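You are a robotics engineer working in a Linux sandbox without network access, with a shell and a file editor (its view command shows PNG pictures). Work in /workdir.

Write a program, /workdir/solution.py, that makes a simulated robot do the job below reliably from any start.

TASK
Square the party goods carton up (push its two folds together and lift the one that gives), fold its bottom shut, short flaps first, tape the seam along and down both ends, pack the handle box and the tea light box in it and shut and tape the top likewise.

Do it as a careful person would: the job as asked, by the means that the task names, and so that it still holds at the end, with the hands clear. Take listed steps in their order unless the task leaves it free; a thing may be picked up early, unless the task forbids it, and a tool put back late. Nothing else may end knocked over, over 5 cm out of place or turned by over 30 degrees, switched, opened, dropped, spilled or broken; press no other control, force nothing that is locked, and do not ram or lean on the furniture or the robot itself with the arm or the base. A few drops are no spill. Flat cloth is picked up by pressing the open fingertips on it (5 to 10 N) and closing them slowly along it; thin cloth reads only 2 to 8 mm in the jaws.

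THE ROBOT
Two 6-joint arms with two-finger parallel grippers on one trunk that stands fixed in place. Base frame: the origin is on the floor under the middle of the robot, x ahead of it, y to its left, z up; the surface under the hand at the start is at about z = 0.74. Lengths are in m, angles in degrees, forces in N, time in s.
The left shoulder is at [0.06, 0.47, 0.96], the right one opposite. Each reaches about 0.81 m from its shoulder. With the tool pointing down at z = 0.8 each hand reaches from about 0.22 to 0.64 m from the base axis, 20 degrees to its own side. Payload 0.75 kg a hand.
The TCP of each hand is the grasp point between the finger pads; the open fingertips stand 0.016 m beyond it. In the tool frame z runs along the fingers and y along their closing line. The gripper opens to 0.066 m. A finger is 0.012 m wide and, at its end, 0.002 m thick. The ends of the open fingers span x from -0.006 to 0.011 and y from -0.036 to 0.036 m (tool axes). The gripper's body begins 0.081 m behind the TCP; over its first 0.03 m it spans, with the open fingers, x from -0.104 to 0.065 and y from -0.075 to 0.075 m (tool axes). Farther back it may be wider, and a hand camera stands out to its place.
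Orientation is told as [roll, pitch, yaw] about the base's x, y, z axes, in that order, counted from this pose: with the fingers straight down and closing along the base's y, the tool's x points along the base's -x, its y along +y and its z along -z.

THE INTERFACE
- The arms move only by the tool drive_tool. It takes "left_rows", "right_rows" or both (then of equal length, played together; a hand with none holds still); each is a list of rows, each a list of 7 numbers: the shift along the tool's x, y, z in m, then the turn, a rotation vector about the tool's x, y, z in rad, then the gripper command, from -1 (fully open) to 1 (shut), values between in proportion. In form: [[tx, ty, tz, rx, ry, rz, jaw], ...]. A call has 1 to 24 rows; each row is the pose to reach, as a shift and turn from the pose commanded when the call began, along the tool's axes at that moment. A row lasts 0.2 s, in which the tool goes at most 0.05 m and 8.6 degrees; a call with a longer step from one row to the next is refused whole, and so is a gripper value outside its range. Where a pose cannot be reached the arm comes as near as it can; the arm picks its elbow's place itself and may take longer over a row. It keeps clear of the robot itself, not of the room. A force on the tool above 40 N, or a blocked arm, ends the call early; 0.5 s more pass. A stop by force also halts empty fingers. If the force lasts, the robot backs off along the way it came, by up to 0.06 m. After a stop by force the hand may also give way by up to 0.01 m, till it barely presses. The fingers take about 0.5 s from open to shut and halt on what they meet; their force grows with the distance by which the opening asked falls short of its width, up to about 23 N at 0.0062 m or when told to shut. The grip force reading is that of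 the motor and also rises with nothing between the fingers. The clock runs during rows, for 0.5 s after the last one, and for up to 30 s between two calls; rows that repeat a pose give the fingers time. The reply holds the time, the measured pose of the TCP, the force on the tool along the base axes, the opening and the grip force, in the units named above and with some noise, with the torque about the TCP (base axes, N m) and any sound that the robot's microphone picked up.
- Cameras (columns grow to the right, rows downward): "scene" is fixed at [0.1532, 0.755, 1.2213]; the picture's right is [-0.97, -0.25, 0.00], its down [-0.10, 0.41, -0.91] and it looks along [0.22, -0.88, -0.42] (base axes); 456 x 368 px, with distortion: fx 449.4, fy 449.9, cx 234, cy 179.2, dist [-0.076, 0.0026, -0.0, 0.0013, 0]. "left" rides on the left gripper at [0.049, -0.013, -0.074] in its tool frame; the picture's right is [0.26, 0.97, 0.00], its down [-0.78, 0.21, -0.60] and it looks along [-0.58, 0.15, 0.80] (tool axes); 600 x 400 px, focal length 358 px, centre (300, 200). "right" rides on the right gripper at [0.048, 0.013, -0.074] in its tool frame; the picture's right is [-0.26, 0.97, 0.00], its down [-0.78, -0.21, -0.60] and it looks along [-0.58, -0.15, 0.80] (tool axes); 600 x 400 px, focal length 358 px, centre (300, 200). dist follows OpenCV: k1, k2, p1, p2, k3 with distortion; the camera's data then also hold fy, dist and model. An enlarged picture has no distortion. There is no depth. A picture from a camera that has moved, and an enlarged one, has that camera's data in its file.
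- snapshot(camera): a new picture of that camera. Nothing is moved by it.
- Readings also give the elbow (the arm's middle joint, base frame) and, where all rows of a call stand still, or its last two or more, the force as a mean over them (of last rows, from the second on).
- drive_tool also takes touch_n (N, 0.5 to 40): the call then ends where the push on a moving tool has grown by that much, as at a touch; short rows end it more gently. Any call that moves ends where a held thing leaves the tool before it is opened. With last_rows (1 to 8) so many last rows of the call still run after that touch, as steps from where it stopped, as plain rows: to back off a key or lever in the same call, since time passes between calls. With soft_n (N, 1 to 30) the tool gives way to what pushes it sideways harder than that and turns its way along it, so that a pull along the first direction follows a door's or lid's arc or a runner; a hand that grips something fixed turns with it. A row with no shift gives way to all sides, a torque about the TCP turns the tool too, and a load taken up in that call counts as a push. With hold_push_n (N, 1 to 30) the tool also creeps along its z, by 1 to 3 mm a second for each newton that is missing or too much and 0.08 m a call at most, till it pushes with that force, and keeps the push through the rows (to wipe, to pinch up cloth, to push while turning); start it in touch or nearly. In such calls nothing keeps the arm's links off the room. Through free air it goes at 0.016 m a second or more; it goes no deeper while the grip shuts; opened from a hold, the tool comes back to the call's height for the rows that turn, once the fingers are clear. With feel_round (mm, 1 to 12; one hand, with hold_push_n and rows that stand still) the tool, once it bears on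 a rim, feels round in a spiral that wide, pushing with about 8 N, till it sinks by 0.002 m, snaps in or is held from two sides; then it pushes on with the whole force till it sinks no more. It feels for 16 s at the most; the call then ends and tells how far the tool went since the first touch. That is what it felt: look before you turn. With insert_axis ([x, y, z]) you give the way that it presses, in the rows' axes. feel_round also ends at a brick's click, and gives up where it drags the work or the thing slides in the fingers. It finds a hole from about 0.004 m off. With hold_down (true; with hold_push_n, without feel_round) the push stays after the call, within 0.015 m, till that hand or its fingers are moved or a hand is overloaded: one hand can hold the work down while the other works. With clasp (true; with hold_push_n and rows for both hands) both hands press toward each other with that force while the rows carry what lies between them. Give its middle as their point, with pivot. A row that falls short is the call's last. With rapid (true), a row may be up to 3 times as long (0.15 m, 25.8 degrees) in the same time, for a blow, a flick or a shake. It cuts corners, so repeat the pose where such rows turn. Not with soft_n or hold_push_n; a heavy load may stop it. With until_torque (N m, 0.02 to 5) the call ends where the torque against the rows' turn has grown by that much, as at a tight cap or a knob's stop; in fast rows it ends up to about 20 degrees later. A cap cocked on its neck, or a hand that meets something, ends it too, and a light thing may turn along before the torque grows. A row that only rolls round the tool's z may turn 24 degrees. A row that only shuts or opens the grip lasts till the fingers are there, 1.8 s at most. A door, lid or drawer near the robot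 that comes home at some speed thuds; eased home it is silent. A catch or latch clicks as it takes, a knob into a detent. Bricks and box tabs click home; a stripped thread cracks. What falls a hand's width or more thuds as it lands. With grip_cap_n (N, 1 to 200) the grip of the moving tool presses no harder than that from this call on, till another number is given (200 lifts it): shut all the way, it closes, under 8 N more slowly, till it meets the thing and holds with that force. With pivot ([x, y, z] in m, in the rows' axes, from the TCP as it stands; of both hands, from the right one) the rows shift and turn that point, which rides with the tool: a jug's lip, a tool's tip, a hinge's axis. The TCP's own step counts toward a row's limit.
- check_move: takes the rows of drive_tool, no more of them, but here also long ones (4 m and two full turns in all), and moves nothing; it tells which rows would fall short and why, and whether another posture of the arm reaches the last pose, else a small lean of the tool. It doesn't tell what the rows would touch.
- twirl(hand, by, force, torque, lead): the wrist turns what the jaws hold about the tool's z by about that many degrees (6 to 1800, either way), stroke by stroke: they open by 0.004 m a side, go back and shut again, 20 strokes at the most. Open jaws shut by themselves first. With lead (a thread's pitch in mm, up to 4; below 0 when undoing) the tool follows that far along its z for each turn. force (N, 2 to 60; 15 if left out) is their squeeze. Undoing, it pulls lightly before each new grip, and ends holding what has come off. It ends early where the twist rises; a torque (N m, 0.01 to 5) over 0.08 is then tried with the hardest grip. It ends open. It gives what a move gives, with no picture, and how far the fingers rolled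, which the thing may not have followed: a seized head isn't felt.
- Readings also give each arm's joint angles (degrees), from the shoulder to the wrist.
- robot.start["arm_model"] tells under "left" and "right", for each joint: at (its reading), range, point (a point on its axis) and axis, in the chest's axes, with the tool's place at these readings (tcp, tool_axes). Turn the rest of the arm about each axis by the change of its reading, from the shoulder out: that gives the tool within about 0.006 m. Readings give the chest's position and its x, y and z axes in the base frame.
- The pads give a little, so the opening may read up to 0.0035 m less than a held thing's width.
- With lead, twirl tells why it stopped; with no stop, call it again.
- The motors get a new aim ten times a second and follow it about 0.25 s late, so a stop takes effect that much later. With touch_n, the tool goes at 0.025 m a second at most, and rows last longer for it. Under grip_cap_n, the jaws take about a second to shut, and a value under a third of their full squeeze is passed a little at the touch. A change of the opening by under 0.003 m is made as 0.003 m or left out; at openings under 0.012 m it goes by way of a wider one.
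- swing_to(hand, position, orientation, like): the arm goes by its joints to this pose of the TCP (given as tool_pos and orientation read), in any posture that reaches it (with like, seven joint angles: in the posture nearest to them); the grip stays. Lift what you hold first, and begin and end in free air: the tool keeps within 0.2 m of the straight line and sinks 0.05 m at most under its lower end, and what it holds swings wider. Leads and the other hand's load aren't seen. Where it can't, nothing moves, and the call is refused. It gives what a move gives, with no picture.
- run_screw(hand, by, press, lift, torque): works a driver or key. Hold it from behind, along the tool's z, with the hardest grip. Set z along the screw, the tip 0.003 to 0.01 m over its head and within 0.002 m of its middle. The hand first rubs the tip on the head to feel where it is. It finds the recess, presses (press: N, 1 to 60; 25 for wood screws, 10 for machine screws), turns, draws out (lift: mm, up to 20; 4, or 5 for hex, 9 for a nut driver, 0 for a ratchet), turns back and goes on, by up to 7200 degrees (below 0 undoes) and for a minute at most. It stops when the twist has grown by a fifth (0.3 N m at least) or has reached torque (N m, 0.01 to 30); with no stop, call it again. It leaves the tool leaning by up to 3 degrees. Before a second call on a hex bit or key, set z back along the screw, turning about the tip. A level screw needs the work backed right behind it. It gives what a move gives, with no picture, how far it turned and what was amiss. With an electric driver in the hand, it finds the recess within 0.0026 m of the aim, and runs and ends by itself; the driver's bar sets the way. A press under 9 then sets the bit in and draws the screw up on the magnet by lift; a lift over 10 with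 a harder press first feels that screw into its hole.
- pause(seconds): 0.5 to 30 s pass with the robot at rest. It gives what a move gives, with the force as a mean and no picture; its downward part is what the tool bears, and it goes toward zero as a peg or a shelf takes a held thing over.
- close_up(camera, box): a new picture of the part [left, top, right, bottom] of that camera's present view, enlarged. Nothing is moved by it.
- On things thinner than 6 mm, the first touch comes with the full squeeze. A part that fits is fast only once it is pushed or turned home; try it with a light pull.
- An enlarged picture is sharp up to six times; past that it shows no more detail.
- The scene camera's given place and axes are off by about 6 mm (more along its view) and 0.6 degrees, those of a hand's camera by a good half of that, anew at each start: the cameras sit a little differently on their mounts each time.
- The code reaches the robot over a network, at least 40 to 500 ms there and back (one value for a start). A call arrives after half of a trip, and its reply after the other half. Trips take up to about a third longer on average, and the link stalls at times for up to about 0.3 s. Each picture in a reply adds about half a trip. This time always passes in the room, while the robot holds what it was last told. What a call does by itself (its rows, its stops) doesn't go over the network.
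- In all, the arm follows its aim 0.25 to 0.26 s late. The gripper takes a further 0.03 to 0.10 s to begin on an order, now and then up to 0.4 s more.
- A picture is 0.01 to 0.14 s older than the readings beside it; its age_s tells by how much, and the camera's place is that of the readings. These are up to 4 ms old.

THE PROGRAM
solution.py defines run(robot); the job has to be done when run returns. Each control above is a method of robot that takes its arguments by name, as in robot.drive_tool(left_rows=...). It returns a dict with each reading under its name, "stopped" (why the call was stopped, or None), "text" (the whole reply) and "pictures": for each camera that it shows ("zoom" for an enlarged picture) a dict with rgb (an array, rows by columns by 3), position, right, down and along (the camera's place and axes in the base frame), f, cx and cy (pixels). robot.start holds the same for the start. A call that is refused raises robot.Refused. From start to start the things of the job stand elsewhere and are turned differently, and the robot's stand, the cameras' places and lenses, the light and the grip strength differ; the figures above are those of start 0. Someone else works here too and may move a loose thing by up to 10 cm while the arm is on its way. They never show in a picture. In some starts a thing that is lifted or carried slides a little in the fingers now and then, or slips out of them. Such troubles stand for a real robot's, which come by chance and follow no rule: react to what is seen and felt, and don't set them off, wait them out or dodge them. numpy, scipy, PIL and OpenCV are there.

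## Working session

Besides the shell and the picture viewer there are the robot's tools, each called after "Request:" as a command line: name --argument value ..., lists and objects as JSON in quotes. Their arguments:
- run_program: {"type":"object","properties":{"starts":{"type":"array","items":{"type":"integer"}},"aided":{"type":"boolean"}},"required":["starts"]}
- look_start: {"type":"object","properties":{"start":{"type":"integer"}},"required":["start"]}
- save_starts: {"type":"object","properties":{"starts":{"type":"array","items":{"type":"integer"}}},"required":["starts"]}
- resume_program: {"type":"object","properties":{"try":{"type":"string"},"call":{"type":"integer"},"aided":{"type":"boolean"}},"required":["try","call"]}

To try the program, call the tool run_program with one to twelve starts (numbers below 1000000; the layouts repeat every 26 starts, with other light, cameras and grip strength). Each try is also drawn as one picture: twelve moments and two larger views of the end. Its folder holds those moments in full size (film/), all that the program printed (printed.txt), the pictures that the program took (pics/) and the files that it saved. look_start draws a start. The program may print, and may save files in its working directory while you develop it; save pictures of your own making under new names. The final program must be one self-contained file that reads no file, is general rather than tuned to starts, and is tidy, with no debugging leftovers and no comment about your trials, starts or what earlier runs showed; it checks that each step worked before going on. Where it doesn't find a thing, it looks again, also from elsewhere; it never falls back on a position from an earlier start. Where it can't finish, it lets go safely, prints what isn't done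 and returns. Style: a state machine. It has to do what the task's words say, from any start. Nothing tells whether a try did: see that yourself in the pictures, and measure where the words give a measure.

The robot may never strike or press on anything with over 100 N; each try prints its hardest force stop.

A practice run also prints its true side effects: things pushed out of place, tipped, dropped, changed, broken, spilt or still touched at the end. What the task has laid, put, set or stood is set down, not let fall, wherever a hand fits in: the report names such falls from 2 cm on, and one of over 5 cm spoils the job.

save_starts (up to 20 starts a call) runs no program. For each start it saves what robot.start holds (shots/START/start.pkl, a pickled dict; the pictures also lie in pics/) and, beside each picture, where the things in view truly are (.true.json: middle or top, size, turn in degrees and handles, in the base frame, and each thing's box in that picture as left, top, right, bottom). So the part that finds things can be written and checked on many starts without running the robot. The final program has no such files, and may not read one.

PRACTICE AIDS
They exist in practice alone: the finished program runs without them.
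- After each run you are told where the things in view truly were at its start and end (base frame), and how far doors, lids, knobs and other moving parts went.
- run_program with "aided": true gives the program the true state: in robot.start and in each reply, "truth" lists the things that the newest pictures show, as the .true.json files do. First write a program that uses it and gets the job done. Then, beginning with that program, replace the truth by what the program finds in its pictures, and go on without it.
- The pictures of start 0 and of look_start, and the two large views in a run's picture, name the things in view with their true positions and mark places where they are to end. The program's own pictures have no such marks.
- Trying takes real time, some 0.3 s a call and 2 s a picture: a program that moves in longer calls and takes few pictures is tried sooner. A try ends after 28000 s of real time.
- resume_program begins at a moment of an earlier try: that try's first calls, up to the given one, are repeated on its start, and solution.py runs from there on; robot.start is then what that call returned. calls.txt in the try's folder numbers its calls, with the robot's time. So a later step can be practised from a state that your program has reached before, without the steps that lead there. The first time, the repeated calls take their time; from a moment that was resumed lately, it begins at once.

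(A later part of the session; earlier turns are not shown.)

```bash
cd /workdir && grep -n "steady\|watch_from_left" runs/132_start47/trace.txt runs/132_start48/trace.txt runs/132_start39/trace.txt runs/132_start29/trace.txt runs/132_start26/trace.txt | cut -c1-220 | sed 's/runs.132_start//; s/trace.txt:[0-9]*://' | grep steady; sed -n '/^def leant_in/,/^def /p' src/c_hands.py
```

```text
47/[427] steady:1261 l (392 39 1006) d(1 1 -4) F(1 -1 2) w66   
47/[428] steady:1262 l (369 -100 963) d(4 4 -2) F(-9 13 2) w66   
47/[429] steady:1263 l (369 -102 963) d(9 7 -2) F(-7 12 3) w66   
47/[430] steady:1263 l (369 -103 963) d(13 7 -2) F(5 -3 7) w66   
47/[431] steady:1263 l (369 -104 962) d(16 7 -2) F(9 -8 12) w66   
47/[432] steady:1263 l (369 -103 963) d(20 8 -2) F(12 -10 12) w65   
47/[433] steady:1264 l (370 -99 963) d(22 -3 52) F(0 1 2) w66 stopped in row 7 (left hand): the force on the tool passed its limit at 40 N (the readings are from after the stop); the commanded
47/[541] steady:1261 l (375 32 1007) d(1 -0 -2) F(-0 -1 2) w66   
47/[542] steady:1262 l (351 -104 963) d(4 5 -2) F(-9 15 4) w66   
47/[543] steady:1263 l (351 -107 962) d(9 6 -2) F(-7 14 2) w66   
47/[544] steady:1263 l (351 -108 962) d(13 7 -2) F(2 2 6) w66   
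47/[545] steady:1263 l (352 -108 962) d(17 7 -2) F(10 -9 13) w66   
47/[546] steady:1263 l (351 -108 963) d(21 8 -2) F(12 -11 12) w65   
47/[547] steady:1264 l (353 -105 963) d(22 -4 52) F(0 -0 4) w66 stopped in row 7 (left hand): the force on the tool passed its limit at 40 N (the readings are from after the stop); the command
48/[282] steady:1261 l (427 56 1005) d(2 4 -5) F(-9 7 -4) w66   
48/[283] steady:1262 l (384 -82 956) d(0 4 -9) F(-9 11 -3) w66   
48/[284] steady:1263 l (387 -85 957) d(3 3 -8) F(-11 14 -4) w66   
48/[285] steady:1263 l (384 -87 957) d(4 2 -8) F(4 -5 2) w66   
48/[286] steady:1263 l (384 -86 950) d(4 1 -15) F(12 -14 6) w66   
48/[287] steady:1264 l (385 -82 948) d(3 -10 36) F(8 -10 23) w66   
48/[680] steady:1261 l (433 95 924) d(-2 4 -7) F(-2 2 1) w66   
48/[681] steady:1262 l (400 -46 877) d(-3 3 -9) F(-10 10 -1) w66   
48/[682] steady:1263 l (402 -49 877) d(-3 3 -9) F(-10 10 -1) w66   
48/[683] steady:1264 l (402 -44 865) d(0 -11 29) F(-2 2 25) w65   
39/[270] steady:1261 l (435 52 1011) d(1 1 1) F(-10 7 -4) w66   
39/[271] steady:1262 l (390 -85 964) d(1 0 -0) F(-5 6 1) w66   
39/[272] steady:1264 l (391 -82 962) d(1 -11 50) F(-10 11 21) w66   
39/[692] steady:1261 l (450 89 924) d(-2 3 -8) F(-9 6 -1) w66   
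39/[693] steady:1262 l (407 -48 877) d(-2 3 -9) F(-10 11 0) w66   
39/[694] steady:1263 l (408 -50 877) d(-2 4 -10) F(-9 11 0) w66   
39/[695] steady:1264 l (410 -49 876) d(2 -14 40) F(7 -5 34) w66   
29/[312] steady:1261 l (396 66 1007) d(-1 1 -3) F(1 0 3) w66   
29/[313] steady:1262 l (364 -74 957) d(-1 2 -8) F(-10 12 -3) w66   
29/[314] steady:1263 l (366 -76 957) d(-1 1 -8) F(-10 12 -2) w66   
29/[315] steady:1264 l (367 -75 955) d(-0 -13 42) F(8 -12 33) w66   
26/[277] steady:1261 l (390 43 1016) d(0 -0 6) F(-2 3 0) w66   
26/[278] steady:1262 l (366 -100 965) d(-1 -1 0) F(-8 13 -3) w66   
26/[279] steady:1264 l (365 -95 947) d(-1 -11 36) F(5 -10 20) w66   
26/[739] steady:1261 l (444 99 924) d(-4 4 -7) F(-6 4 1) w66   
26/[740] steady:1262 l (408 -41 877) d(-3 3 -10) F(-9 10 -0) w66   
26/[741] steady:1263 l (412 -45 877) d(-3 2 -9) F(-10 10 -1) w66   
26/[742] steady:1264 l (412 -39 864) d(0 -10 27) F(2 -3 25) w65   
def leant_in(point, azimuth, tilt, roll):
    """The open left hand with its tips at point, tilted further than asked where its reach needs that."""
    poses = [tip_at(point, leaning(azimuth, tilt + more, roll), OPEN) for more in range(20)]
    return next((pose for pose in poses if stretch("left", pose) < 0.593), poses[-1])


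class CartonWork:
    """The moves that the two hands make on the carton."""

    def __init__(self, arms):
        self.arms = arms

    def drag(self, start, goal, grips):
        """Slides the flat blank under the fingertips; grips says how far along it each hand presses."""
        steps = math.ceil(max(start.distance(goal) / 0.02, abs(goal.yaw - start.yaw) / 4, 1))
        places = [start.toward(goal, share) for share in np.linspace(0, 1, steps + 1)]
        paths = {hand: self.pressing_path(hand, places, along) for hand, along in grips.items()}
        if not all(paths.values()):
            return False
        self.arms.swing(**{hand: shifted(path[0], 0.12 * UP) for hand, path in paths.items()})
        self.arms.move(**{hand: shifted(path[0], 0.015 * UP) for hand, path in paths.items()})
        pressed = {hand: [pushing(hand, pose, -(10 if pose.R[2, 2] < -cosd(16) else 20) * UP) for pose in path]
                   for hand, path in paths.items()}
        self.arms.move(**{hand: path[0] for hand, path in pressed.items()}, step=0.012)
        self.arms.move(**pressed, step=0.025, hold=2)
        self.arms.move(**{hand: shifted(path[-1], 0.02 * UP) for hand, path in paths.items()}, step=0.015)
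        self.arms.move(**{hand: shifted(path[-1], 0.12 * UP) for hand, path in paths.items()})
        return True

    @staticmethod
    def pressing_path(hand, places, along):
        """The most upright hand that reaches a spot of the blank at all of its places, if any does."""
        across = float(np.clip(min(place.x for place in places) - 0.35, -0.05, 0.04))
        points = [place.point(along, across, TABLE + 0.011) for place in places]
        lean = azimuth_of(SHOULDER[hand] - np.mean(points, axis=0))
        for tilt in (5, 15, 23, 30):
            path = [tip_at(point, leaning(lean, tilt), SHUT) for point in points]
            if within_reach(hand, shifted(path[0], 0.12 * UP), *path, shifted(path[-1], 0.12 * UP)):
                return path
        return None

    def raise_fold(self, blank, opening):
        """Pushes the two folds together and lifts the right one, till the carton lies open on its side.

        That fold gives only when its upper layer is pushed. So the right hand, leaning outward,
        stands on its outer finger, and the opening sets the height of the inner one.
        """
        arms = self.arms
        along = heading(blank.yaw)
        jaws = {"left": SHUT, "right": jaw_for(opening)}
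        axes = {hand: leaning(blank.yaw + 90 - 90 * SIDE[hand], 29, -90 * SIDE[hand]) for hand in HANDS}
        inner = {"left": TIP, "right": TIP + vec(0, opening / 2, 0)}
        standing = {"left": TABLE, "right": TABLE + opening * sind(29)}

        def finger(hand, point, inward=0.0, down=0.0):
            force = -inward * SIDE[hand] * along - down * UP
            return pushing(hand, Pose(point - axes[hand] @ inner[hand], axes[hand], jaws[hand]), force)

        def beside(hand, rise, down=0.0):
            return finger(hand, blank.point(FOLDS[hand] + SIDE[hand] * 0.018, 0, standing[hand] + rise), 0, down)

        def where(hand):
            pose = arms.pose(hand)
            return pose.p + pose.R @ inner[hand]

        arms.swing(**{hand: beside(hand, 0.13) for hand in HANDS})
        arms.both(lambda hand: beside(hand, 0.02))
        hovering = HANDS
        for rise in np.arange(0.008, -0.012, -0.003):
            if hovering:
                arms.move(**{hand: beside(hand, rise, 8) for hand in hovering}, step=0.006)
            hovering = [hand for hand in hovering if arms.force(hand)[2] < 9]
        floor, stop = where("left")[2], where("right")
        arms.move(right=finger("right", stop, 0, 12))

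        def anchor():
            return blank.point(blank.local(where("left"))[0], 0, floor)

        half, down, track = (FOLDS["left"] - FOLDS["right"]) / 2, 6.5, [anchor()]
        while len(track) < 12:
            arms.move(left=finger("left", anchor(), 15, down), step=0.008)
            down = float(np.clip(down + 800 * (where("left")[2] - floor - 0.002), 3, 10))
            track.append(anchor())
            if len(track) > 2 and np.linalg.norm(track[-1] - track[-3]) < 0.003 and self.spare(half) < 0.028:
                break
        self.check_clasp(half)
        jaws["right"] = jaw_for(opening + 0.004)
        corner = where("left")
        arms.move(left=finger("left", corner, 15, 9), right=finger("right", stop, 20, 10), step=0.006, hold=2)
        arms.move(right=finger("right", where("right") + 0.025 * UP, 21), step=0.005, hold=2)
        corner, length = where("left"), np.linalg.norm(where("left") - where("right"))

        def lifting(angle, force, down=0.0):
            point = corner - (length - 0.17 + 0.17 * cosd(angle)) * along + (0.006 + 0.17 * sind(angle)) * UP
            inward, _, up = force * unit(corner - point) @ rot_z(blank.yaw)
            return finger("right", point, inward, down - up)

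        arms.move(left=finger("left", corner, 11, 8), right=[lifting(20, 18), lifting(30, 14), lifting(38, 11)],
                  step=0.01)
        print("gave", length - np.linalg.norm(where("left") - where("right")))
        gave = np.linalg.norm(where("left") - where("right")) < length - 0.008
        if gave:
            arms.move(left=finger("left", corner, 9, 8), right=lifting(50, 7), step=0.01)
            axes["left"] = leaning(blank.yaw, 45, -90)
            arms.move(left=finger("left", corner, 5, 6), step=0.01)
            arms.move(right=[lifting(angle, 5) for angle in range(55, 106, 5)], step=0.015)
            arms.move(left=finger("left", corner, 1, 2), right=lifting(105, 0, 5), step=0.01)
        else:
            arms.move(right=[lifting(25, 10), lifting(10, 10), lifting(2, 8)], step=0.01)
        arms.move(left=[finger("left", corner + out * along + up * UP)
                        for out, up in ((0.006, 0.005), (0.028, 0.03), (0.14, 0.25))], step=0.02)
        if gave:
            arms.move(right=[lifting(angle, 0) for angle in range(111, OVERBEND + 1, 4)], step=0.012, hold=2)
            arms.move(right=[lifting(angle, 0) for angle in range(OVERBEND, 110, -4)], step=0.012)
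        arms.move(right=[finger("right", where("right") - distance * axes["right"][:, 2])
                         for distance in (0.01, 0.05, 0.15)], step=0.012)

    def roll(self, start, goal, way):
        """Clasps two opposite walls and turns the carton about the line between the hands.

        The hands stay nearly square to the walls, since a fingertip that leans slides off. The open left
        hand meets its wall first and gives the turn; the shut right hand bears on one point opposite.
        """
        arms = self.arms
        half = HALF_WIDTH if way.wall % 180 else HALF_LENGTH
        start_z, goal_z = way.heights
        jaws = {"left": OPEN, "right": SHUT}

        def palm(hand, place, z, angle, outside):
            frame = rot_z(place.yaw + way.wall - 90)
            offset = vec(way.offset[0], SIDE[hand] * (half + outside), way.offset[1])
            axes = rot_x(SIDE[hand] * way.droop) @ rot_y(way.twist + angle) @ leaning(SIDE[hand] * 90, 90)
            return tip_at(place.point(z=z) + frame @ rot_y(angle) @ offset, frame @ axes, jaws[hand])

        def clasp(hand, place, z, angle):
            force = -SIDE[hand] * CLASP * heading(place.yaw + way.wall)
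            return pushing(hand, palm(hand, place, z, angle, 0), force)

        def height(angle):
            return (rot_y(angle) @ vec(way.offset[0], 0, way.offset[1]))[2]

        def tips():
            return np.mean([arms.tip(hand)[2] for hand in HANDS])

        arms.swing(**{hand: palm(hand, start, start_z + 0.2, 0, 0.08) for hand in HANDS})
        arms.both(lambda hand: palm(hand, start, start_z + 0.004, 0, 0.05))
        arms.both(lambda hand: palm(hand, start, start_z + 0.004, 0, 0.01 - 0.02 * SIDE[hand]), step=0.012)
        arms.both(lambda hand: clasp(hand, start, start_z + 0.004, 0), step=0.01, hold=2)
        self.check_clasp(half)
        sag = tips() - start_z - height(0)
        arms.both(lambda hand: [clasp(hand, start.toward(goal, share), start_z + 0.025, 0)
                                for share in np.linspace(0, 1, 6)], step=0.02, turn=5.1, hold=0)
        arms.both(lambda hand: [clasp(hand, goal, ROLLING_AXIS - height(angle), angle)
                                for angle in np.linspace(0, way.angle, abs(way.angle) // 10 + 1) if way.angle]
                  + [clasp(hand, goal, goal_z + 0.02, way.angle)], step=0.02, turn=5.1)
        self.check_clasp(half)
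        drop = tips() - (goal_z + height(way.angle) + sag) + 0.004
        arms.both(lambda hand: shifted(arms.command[hand], -drop * UP), step=0.008)
        arms.both(lambda hand: palm(hand, goal, goal_z + 0.005, way.angle, 0.03), step=0.01)
        arms.both(lambda hand: palm(hand, goal, goal_z + 0.2, way.angle, 0.09))

    def spare(self, half):
        """By how much the hands' tips are farther apart than twice half."""
        return np.linalg.norm(self.arms.tip("left") - self.arms.tip("right")) - 2 * half

    def check_clasp(self, half):
        print("span", round(self.spare(half), 4))
        if not -0.028 < self.spare(half) < 0.045:
            raise Trouble("the carton is not between the hands")

    def steer(self, start, goal, rim):
        """Slides and turns the carton, holding it by the long flap that stands nearer to the right hand."""
        arms = self.arms

        def hand(place, rise, jaw):
            point = place.point(0, HALF_WIDTH - BOARD / 2, rim + FLAP - 0.03 + rise)
            return tip_at(point, leaning(place.yaw + 180, 12), jaw)

        arms.swing(right=hand(start, 0.07, OPEN))
        trim = arms.settle(right=hand(start, 0.07, OPEN))["right"]
        arms.move(right=shifted(hand(start, 0, OPEN), trim), step=0.015)
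        arms.grip("right", SHUT, hold=4, grip_cap_n=200)
        self.check_pinch("right")
        steps = math.ceil(max(abs(goal.yaw - start.yaw) / 5, 1))
        arms.move(right=[shifted(hand(start.toward(goal, share), 0.004, SHUT), trim)
                         for share in np.linspace(0, 1, steps + 1)], step=0.015)
        arms.settle(axes=(1, 1, 0), tolerance=0.003, right=hand(goal, 0, SHUT))
        arms.grip("right", OPEN)
        arms.move(right=shifted(arms.command["right"], 0.08 * UP), step=0.025)

    def break_creases(self, flaps, carton, goal, rim, fresh):
        """Pinches two opposite flaps, which draws the limp carton square, takes it to goal and bends the flaps in.

        A fresh crease resists and then gives at once, so each flap stays caged between its hand's fingers.
        A flap that has given before leans in and is not pinched, only pushed.
        """
        arms = self.arms

        def cage(hand, place, angle, rise=0.0, jaw=None):
            wall = Place(place.x, place.y, place.yaw + flaps.wall + 90 - 90 * SIDE[hand])
            lean = np.interp(angle, (0, flaps.bend), flaps.leans)
            opening = 0.027 * sind(angle + lean) + 0.004 if angle else 0
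            point = wall.point(flaps.hinge - 0.058 * sind(angle) - opening / 2 * cosd(lean), flaps.nearer * SIDE[hand],
                               rim + flaps.lift + 0.058 * cosd(angle) + opening / 2 * sind(lean) + rise)
            axes = rot_z(wall.yaw) @ rot_y(lean + 150 * rise) @ leaning(90 * SIDE[hand], flaps.tilt)
            return tip_at(point, axes, jaw_for(opening) if jaw is None else jaw)

        over = {hand: cage(hand, carton, 0, 0.06, OPEN) for hand in HANDS}
        arms.swing(**over)
        trims = arms.settle(**over)
        arms.both(lambda hand: shifted(cage(hand, carton, 0, 0, OPEN), trims[hand]), step=0.02)
        arms.both(lambda hand: shifted(cage(hand, carton, 0), trims[hand]), hold=4, grip_cap_n=200)
        for hand in HANDS * fresh:
            self.check_pinch(hand)
        arms.both(lambda hand: [shifted(cage(hand, carton.toward(goal, share), 0, 0.002), trims[hand])
                                for share in np.linspace(0, 1, 5)], step=0.012, turn=4)
        for angle in np.linspace(0, flaps.bend, 10)[1:]:
            arms.both(lambda hand: shifted(cage(hand, goal, angle), trims[hand]), step=0.005, hold=0)
        held_back = max(np.linalg.norm((arms.pose(hand).p - arms.command[hand].p)[:2]) for hand in HANDS)
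        print("flap held back", round(held_back, 3))
        arms.both(lambda hand: shifted(cage(hand, goal, 40, 0.06), trims[hand]), step=0.02)
        return held_back < 0.028

    def check_pinch(self, hand):
        print("flap", self.arms.width(hand))
        if not 0.0005 < self.arms.width(hand) < 0.008:
            raise Trouble("the flap is not between the fingers")

    def crease_short_flaps(self, carton, rim):
        """Presses both short flaps in against their walls, so that they stay below the rim when let go.

        The hands are twisted, which lets their bodies sink in between the long flaps. Where the
        carton is out of square, the flaps' corners catch on the rim, and a sway frees them.
        """
        arms = self.arms

        def finger(hand, angle, radius, tilt, sway=0.0):
            outward = 90 - 90 * SIDE[hand]
            point = flap_point(carton, outward, 0.12, rim, angle, radius, sway)
            return tip_at(point, leaning(carton.yaw + outward, tilt, 180 + TWIST * SIDE[hand]), SHUT)

        def pressing(hand, tilt):
            while stretch(hand, finger(hand, 152 - tilt, 0.05, tilt)) > 0.59:
                tilt += 2
            return pushing(hand, finger(hand, 152 - tilt, 0.05, tilt), 9 * SIDE[hand] * heading(carton.yaw) - 3 * UP)

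        arms.swing(**{hand: shifted(finger(hand, 5, 0.06, 25), 0.09 * UP) for hand in HANDS})
        arms.both(lambda hand: finger(hand, 5, 0.065, 25))
        arms.both(lambda hand: [finger(hand, 58, 0.055, 25), finger(hand, 80, 0.048, 22)], step=0.015, hold=0)
        for sway in (0, -0.008, -0.016, 0.008, 0.016, -0.012, -0.024, 0):
            arms.both(lambda hand: pushing(hand, finger(hand, 108, 0.045, 18, sway), -8 * UP), step=0.008, hold=2)
            if max(arms.tip(hand)[2] for hand in HANDS) < rim - 0.006:
                break
        else:
            raise Trouble("the short flaps do not pass the rim")
        arms.both(lambda hand: [finger(hand, 125, 0.045, 10), finger(hand, 140, 0.045, 8)], step=0.015, hold=0)
        for lean in (0, 13, -13, 0):
            arms.both(lambda hand: pressing(hand, lean * SIDE[hand] if lean else 5), step=0.012, turn=4, hold=3)
        arms.both(lambda hand: [finger(hand, angle, 0.045, 6) for angle in (135, 110, 85)]
                  + [shifted(finger(hand, 85, 0.04, 5), 0.04 * UP), shifted(finger(hand, 85, 0.03, 25), 0.12 * UP)],
                  step=0.02)

    def shut_long_flaps(self, carton, rim):
        """Folds both long flaps down and leaves the left hand astride the seam, holding them."""
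        arms = self.arms

        def fingers(hand, angle, radius=0.058, tilt=45, rise=0.0):
            outward, sideways = -90 * SIDE[hand], 0.03 * (hand == "right")
            point = flap_point(carton, outward, 0.085, rim + BOARD, angle, radius, sideways) + rise * UP
            return tip_at(point, leaning(carton.yaw + outward, tilt), OPEN)

        arms.swing(**{hand: fingers(hand, -10, 0.07, 55, 0.05) for hand in HANDS})
        arms.both(lambda hand: fingers(hand, -5, 0.066, 55))
        arms.both(lambda hand: [fingers(hand, 30, 0.064, 50), fingers(hand, 50, 0.062)]
                  + [fingers(hand, angle) for angle in (62, 74, 85)] + [pushing(hand, fingers(hand, 90), -14 * UP)],
                  step=0.012)
        arms.move(left=[fingers("left", angle) for angle in (75, 55, 35)] + [fingers("left", 20, tilt=52, rise=0.04)],
                  step=0.02)
        self.hold_seam(carton, rim + BOARD)
        arms.move(right=[fingers("right", 90, rise=0.02), fingers("right", 30, 0.08, rise=0.02),
                         fingers("right", -45, 0.09, rise=0.06)], step=0.02)

    def hold_seam(self, carton, top):
        """Brings the left hand down astride the near end of the seam, taking the left flap along."""
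        arms = self.arms

        def astride(across, height):
            return leant_in(carton.point(0.078, across, top + height), carton.yaw - 22, 30, 0)

        arms.swing(left=astride(-0.05, 0.10))
        arms.move(left=astride(-0.04, 0.06))
        trim = arms.settle(axes=(1, 1, 0), left=astride(-0.04, 0.06))["left"]
        arms.move(left=[shifted(astride(*stage), trim) for stage in ((-0.02, 0.04), (-0.008, 0.025), (0, 0.008))],
                  step=0.012)
        arms.move(left=pushing("left", shifted(astride(0, 0), trim), -17 * UP), step=0.01)

    def lift_left(self):
        """Takes the left hand off the carton's top and to the side."""
        lifted = drawn_in("left", shifted(self.arms.pose("left", OPEN), 0.025 * UP))
        self.arms.move(left=[lifted, shifted(lifted, vec(0.02, 0.2, 0.04))], step=0.025)

    def watch_from_left(self, carton, top):
        """Turns the left hand's camera on the carton's top from the side, clear of the gun's way."""
        sight, camera = unit(vec(-0.34, 0.12, 0.93)), vec(0.049, -0.013, -0.074)
        axes = leaning(86, 60, 180)
        self.arms.swing(left=Pose(carton.point(-0.015, 0, top) - axes @ (0.37 * sight + camera), axes, OPEN))

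    def steady(self, carton, top):
        """Presses on the left flap from the side, clear of the seam, so that the carton does not slide."""
        arms = self.arms

        def fingers(across, height):
            return leant_in(carton.point(0, across, top + height), carton.yaw - 90, 30, 180)

        arms.swing(left=fingers(-0.2, 0.06))
        arms.move(left=fingers(-0.056, 0.015), step=0.025)
        trim = arms.settle(axes=(1, 1, 0), left=fingers(-0.056, 0.015))["left"]
        arms.move(left=pushing("left", shifted(fingers(-0.066, 0), trim), -18 * UP), step=0.01)
```

```bash
cd /workdir && ls runs/132_start29 | grep -v "^at_\|^look_"; cat runs/132_start29/printed.txt | tail -12 | cut -c1-300; sed -n '338,346p' runs/132_start29/calls.txt; grep -n "carry_back" runs/*/trace.txt | grep -v "w2[1-3] *$" | cut -c1-230 | head -20; grep -c "carry_back:" runs/1[0-3]*/trace.txt | grep -v ":0" | wc -l
```

```text
calls.txt
film
film.png
log.txt
pics
printed.txt
solution.py
tape.txt
trace.txt
fold_long_flaps: a long flap has escaped the hand
return_gun: stopped in row 21 (right hand): the held thing left the tool
check_gun_home: the tape gun is not seen
check_gun_home: the tape gun is not seen
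check_gun_home: the tape gun is not seen
check_gun_home: the tape gun is not seen
END bottom recover ['tape the bottom', 'pack the handle box', 'pack the tea light box', 'fold the top shut', 'tape the top', 'put the tape gun back']
338 590.3 s drive_tool
339 594.2 s drive_tool
340 596.8 s drive_tool
341 600.1 s drive_tool
342 603.6 s drive_tool
343 609.2 s drive_tool
344 614.7 s drive_tool
345 616.0 s drive_tool
346 617.3 s drive_tool
runs/109_start19/trace.txt:237:[314] carry_back:1420 r (335 -360 1189) d(-1 -3 -6) F(-4 1 -11) w24   
runs/118_start1/trace.txt:414:[502] carry_back:1456 r (330 -359 1191) d(-6 -2 -4) F(-4 -0 -10) w18   
runs/118_start1/trace.txt:415:[503] carry_back:1457 r (330 -435 1154) d(-3 -1 1) F(0 0 -2) w18   
runs/118_start1/trace.txt:416:[504] carry_back:1457 r (313 -500 1124) d(-3 -0 -0) F(2 1 -2) w18   
runs/132_start26/trace.txt:683:[836] carry_back:1521 r (333 -360 1189) d(-4 -5 -6) F(-4 0 -11) w23   snap 
runs/132_start26/trace.txt:923:[1170] carry_back:1522 r (335 -388 1172) d(2 44 21) F(0 -0 -0) w0 stopped in row 11 (right hand): the held thing left the tool; the commanded pose is now the measured one  thud, thud 
runs/132_start29/trace.txt:261:[344] carry_back:1522 r (316 -500 1122) d(0 0 -3) F(-0 -1 -1) w0 stopped in row 21 (right hand): the held thing left the tool; the commanded pose is now the measured one  thud 
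25
```

View /workdir/runs/132_start29/film/08_635s.png

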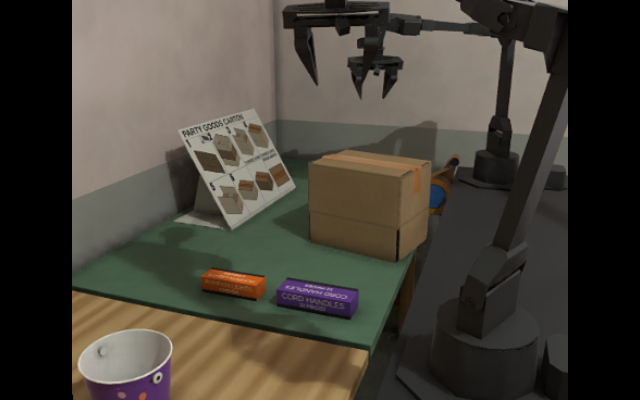

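```bash
cd /workdir && sed -n '1,235p' src/b_eyes.py
```

```text
# ---------------------------------------------------------------------------- pictures

# Each colour as (log red/green, log blue/green) from grey, and how far it spreads along and across that.
COLOURS = {"mat": ((-0.25, -0.24), 0.10, 0.08), "card": ((0.22, -0.38), 0.11, 0.08), "tape": ((0.42, -0.88), 0.2, 0.1),
           "orange": ((0.74, -0.85), 0.3, 0.11), "purple": ((0.38, 0.62), 0.25, 0.12), "blue": ((-0.5, 0.38), 0.22, 0.12),
           "grey": ((0.03, -0.01), 0.09, 0.08)}


def colour_shares(rgb):
    """How much each pixel looks like each colour, with grey split into "light" and "dark", as on the robot."""
    level = np.log(cv2.GaussianBlur(rgb.astype(np.float32), (0, 0), 0.7) + 4)
    chroma = level[..., [0, 2]] - level[..., [1]]
    greys = chroma[(np.linalg.norm(chroma, axis=2) < 0.16) & (level[..., 1] > 3.2)]
    chroma = chroma - (np.median(greys, axis=0) if len(greys) > 500 else 0)
    fits = {}
    for name, (centre, along, across) in COLOURS.items():
        a, b = unit(centre)
        offset = (chroma - centre) @ np.array([[a / along, -b / across], [b / along, a / across]])
        fits[name] = (1 + (offset ** 2).sum(axis=2) / 4) ** -4
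    total = sum(fits.values()) / np.clip((level.max(axis=2) - 2.6) / 0.5, 1e-6, 1)
    shares = {name: (fit / total).astype(np.float32) for name, fit in fits.items()}
    grey, light = shares.pop("grey"), np.clip((level[..., 1] - 4.65) / 0.3, 0, 1)
    return dict(shares, light=grey * light, dark=grey * (1 - light))


class View:
    """A picture with its camera. A hand's camera is truly turned by some degrees about that hand."""

    def __init__(self, picture, hand_position=None):
        self.position = vec(*picture["position"])
        self.axes = np.array([picture[axis] for axis in ("right", "down", "along")], float).T
        self.focal = vec(picture["f"], picture.get("fy", picture["f"]))
        self.centre = vec(picture["cx"], picture["cy"]) - 0.5
        self.rgb = np.ascontiguousarray(picture["rgb"])
        if picture.get("dist") is not None:
            matrix = np.block([[np.diag(self.focal), self.centre[:, None]], [UP]])
            self.rgb = cv2.undistort(self.rgb, matrix, vec(*picture["dist"]))
        self.on_hand = hand_position is not None
        self.pivot = hand_position if self.on_hand else self.position
        turn, shift = (math.radians(3), 0.005) if self.on_hand else (math.radians(0.45), 0.005)
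        self.slack = vec(turn, turn, turn, shift, shift, shift, 0.6)
        self.shares = colour_shares(self.rgb)
        self.clear = np.ones(self.rgb.shape[:2], np.float32)

    def camera(self, correction=None):
        """The camera's place and axes; a correction holds a turn, a shift and the swelling of outlines."""
        if correction is None:
            return self.position, self.axes
        turn = turned(correction[:3])
        return self.pivot + turn @ (self.position - self.pivot) + correction[3:6], turn @ self.axes

    def pinned(self, correction, shift):
        """This view with its camera corrected, and then free only to shift by about so much."""
        view = copy.copy(self)
        view.position, view.axes = self.camera(correction)
        view.on_hand, view.slack = False, vec(1e-4, 1e-4, 1e-4, shift, shift, shift, 0.5)
        return view

    def project(self, points, correction=None):
        position, axes = self.camera(correction)
        local = (points - position) @ axes
        return np.where(local[..., 2:] > 0.02, local[..., :2] / np.maximum(local[..., 2:], 0.02), 9) * self.focal + self.centre

    def rays(self, pixels, correction=None):
        position, axes = self.camera(correction)
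        flat = (pixels - self.centre) / self.focal
        return position, np.concatenate([flat, np.ones_like(flat[..., :1])], axis=-1) @ axes.T

    def covers(self, faces, pixels, correction):
        """Which of the pixels show one of the faces."""
        position, rays = self.rays(pixels, correction)
        normals = np.cross(faces[:, 1], faces[:, 2])
        duals = np.linalg.inv(np.stack([faces[:, 1], faces[:, 2], normals], axis=-1))
        start, step = np.einsum("fij,fj->fi", duals, position - faces[:, 0]), np.einsum("fij,nj->nfi", duals, rays)
        depth = -start[:, 2] / np.where(np.abs(step[..., 2]) > 1e-9, step[..., 2], 1e-9)
        inside = np.abs(start[:, :2] + depth[..., None] * step[..., :2] - 0.5).max(axis=2) <= 0.5
        return (inside & (depth > 0)).any(axis=1)

    def without(self, faces):
        """This view with the faces blanked, so that they speak neither for a thing nor against it."""
        view, (height, width) = copy.copy(self), self.clear.shape
        rest = ~self.covers(faces, np.mgrid[:width, :height].T.reshape(-1, 2), None).reshape(height, width)
        view.shares = {name: share * rest for name, share in self.shares.items()}
        return view

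    def evidence(self, colours):
        """How much each pixel speaks for a thing, by the weights in colours; other colours speak against it."""
        others = sum(share for name, share in self.shares.items() if name not in colours)
        return (sum(weight * self.shares[name] for name, weight in colours.items())
                - cv2.morphologyEx(others, cv2.MORPH_OPEN, np.ones((5, 5))))


def sample(image, pixels):
    """The image's values at the pixels, with 0 outside it."""
    return ndimage.map_coordinates(image, [pixels[..., 1], pixels[..., 0]], order=1, cval=0.0)


# ---------------------------------------------------------------------------- models of the things

# A model gives, for its own measures, a thing's faces in its own frame: each as a corner and two edges.
Model = namedtuple("Model", "faces colours")


def cuboid(low, high):
    low, edges = vec(*low), np.diag(vec(*high) - vec(*low))
    return [(low + far * edges[i], edges[i - 1], edges[i - 2]) for i in range(3) for far in (0, 1)]


def drum(x, y, radius, low, high):
    rim = [vec(x, y, high) + radius * heading(angle) for angle in range(0, 361, 30)]
    return ([(a, b - a, (low - high) * UP) for a, b in zip(rim, rim[1:])]
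            + [(rim[i], rim[i + 1] - rim[i], rim[i + 7] - rim[i]) for i in range(6)])


def box_model(name):
    length, width, height = BOX_SIZES[name]
    faces = cuboid((-length / 2, -width / 2, TABLE), (length / 2, width / 2, TABLE + height))
    return Model(lambda: faces, {BOX_COLOURS[name]: 1, "dark": 0.3, "light": -0.5, "tape": 0})


def gun_faces():
    return drum(0, 0, 0.0535, TABLE + 0.005, TABLE + 0.053) + cuboid((-0.188, -0.0365, TABLE + 0.013),
                                                                     (-0.062, -0.0165, TABLE + 0.045))


def finger_faces(length):
    """The ends of the open fingers, in the tool's frame."""
    return [(vec(-0.0016, side * 0.033, 0.016), vec(0.0102, 0, 0), length * vec(x, side * y, -1))
            for side in (-1, 1) for x, y in ((0.208, 0.423), (0.3, 0), (-0.171, 0))]


def tape_faces():
    """The gun's tape, from the roll to round the roller."""
    low = GUN_ROLLER[2] - TAPE_WIDTH / 2
    route = [vec(0.047, 0.025, low)] + [vec(*GUN_ROLLER[:2], low) + ROLLER_RADIUS * heading(angle)
                                        for angle in range(-150, 31, 45)]
    return [(a, b - a, TAPE_WIDTH * UP) for a, b in zip(route, route[1:])]


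def moved(faces, origin, axes):
    faces = np.array(faces) @ axes.T
    faces[:, 0] += origin
    return faces


def tube_faces(opening):
    """The carton on its front wall, opened by an angle; flat, it is the blank."""
    corner, length = vec(0.1225, -FLAP - WALL / 2, TABLE + 0.002), vec(0, 2 * FLAP + WALL, 0)
    long, short = vec(-0.245, 0, 0), vec(-0.173 * cosd(opening), 0, 0.173 * sind(opening) + 0.003)
    return [(corner, long, length), (corner, short, length), (corner + short, long, length),
            (corner + long, short, length)]


def standing_faces(end, skew, left, right, near, far):
    """The standing carton, out of square by skew, with its upper flaps folded in by these angles."""
    along, across = vec(HALF_LENGTH - 0.001, 0, 0), (HALF_WIDTH - 0.001) * heading(90 + skew)
    corners = [a * along + b * across for a, b in ((1, -1), (1, 1), (-1, 1), (-1, -1), (1, -1))]
    faces = [(corners[0] + TABLE * UP, -2 * along, 2 * across)] if end == "top" else []
    for a, b, angle, lift in zip(corners, corners[1:], (left, near, right, far), (0, BOARD) * 2):
        hinge, inward = a + (RIM[end] + lift) * UP, np.cross(UP, unit(b - a))
        faces += [(hinge, b - a, (TABLE - hinge[2]) * UP),
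                  (hinge, b - a, FLAP * (cosd(angle) * UP + sind(angle) * inward))]
    return faces


GUN_MODEL = Model(gun_faces, dict(blue=1, tape=1, orange=1, card=0, dark=0))
CARD = dict(card=1, tape=1, orange=0, dark=0)


def placed(model, values):
    """The model's faces in the base frame; values holds x, y, yaw and the model's own measures."""
    return moved(model.faces(*values[3:]), vec(*values[:2], 0), rot_z(values[2]))


def spots(faces, index, shares):
    return faces[index, 0] + np.einsum("ni,nij->nj", shares, faces[index, 1:])


# ---------------------------------------------------------------------------- fitting models to pictures

Fit = namedtuple("Fit", "values spread support edges corrections")


def search(model, views, xs, ys, yaws, measures=((),)):
    """Of all these places and measures, those at which most of the model falls on its colours.

    A hand's camera is allowed to see the model somewhat off, as far as it may be turned.
    """
    step, middle = xs[1] - xs[0], vec(xs.mean(), ys.mean(), TABLE)
    maps, allowances = [], []
    for view in views:
        distance = np.linalg.norm(middle - view.position)
        maps.append(cv2.GaussianBlur(view.evidence(model.colours), (0, 0),
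                                     0.3 * step * view.focal[0] / distance))
        offsets = np.mgrid[-6:7, -6:7] * step / (view.slack[0] * distance + view.slack[3])
        allowances.append(-0.03 * (offsets ** 2).sum(axis=0))
    shifts = np.stack(np.meshgrid(xs, ys, [0], indexing="ij"), axis=-1)
    random, best = np.random.default_rng(0), (-np.inf, None)
    for own in measures:
        faces = np.array(model.faces(*own))
        ends = np.cumsum(np.linalg.norm(np.cross(faces[:, 1], faces[:, 2]), axis=1))
        points = spots(faces, np.searchsorted(ends, np.linspace(0, ends[-1], 200)), random.beta(0.7, 0.7, (200, 2)))
        for yaw in yaws:
            cloud = shifts + points @ rot_z(yaw).T
            scores = sum(ndimage.grey_dilation(sample(image, view.project(cloud)).mean(axis=2), structure=allowance)
                         for view, image, allowance in zip(views, maps, allowances))
            if scores.max() > best[0]:
                best = scores.max(), vec(*shifts.reshape(-1, 3)[scores.argmax(), :2], yaw, *own)
    return best[1]


def aim(view, faces, evidence):
    """The correction that turns a hand's camera so that the faces fall on their colours."""
    if not view.on_hand:
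        return np.zeros(7)
    cell, span = 4, 11
    coarse = cv2.resize(evidence, None, fx=1 / cell, fy=1 / cell, interpolation=cv2.INTER_AREA)
    rows, columns = np.mgrid[-span:coarse.shape[0] + span, -span:coarse.shape[1] + span]
    pixels = np.stack([columns, rows], axis=-1).reshape(-1, 2) * cell + (cell - 1) / 2
    mask = view.covers(faces, pixels, None).reshape(rows.shape).astype(np.float32)
    scores = cv2.matchTemplate(mask, coarse, cv2.TM_CCORR) / (mask.sum() + 20)
    offsets = np.mgrid[span:-span - 1:-1, span:-span - 1:-1] * cell
    down, right = offsets.reshape(2, -1)[:, (scores - 0.15 * (offsets ** 2).sum(axis=0) / (span * cell) ** 2).argmax()]
    return np.concatenate([view.axes @ vec(down, -right, 0) / view.focal[0], np.zeros(4)])


def edge_spots(faces, spacing):
    """Points along all the faces' edges: the face, the shares of its two edges, and which edge it follows."""
    found = [(index, np.roll((share, far), edge), edge) for index, face in enumerate(faces) for edge in (0, 1)
             for count in [math.ceil(np.linalg.norm(face[1 + edge]) / spacing)]
             for share in (np.arange(count) + 0.5) / count for far in (0, 1)]
    return [np.array(column) for column in zip(*found)]
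```

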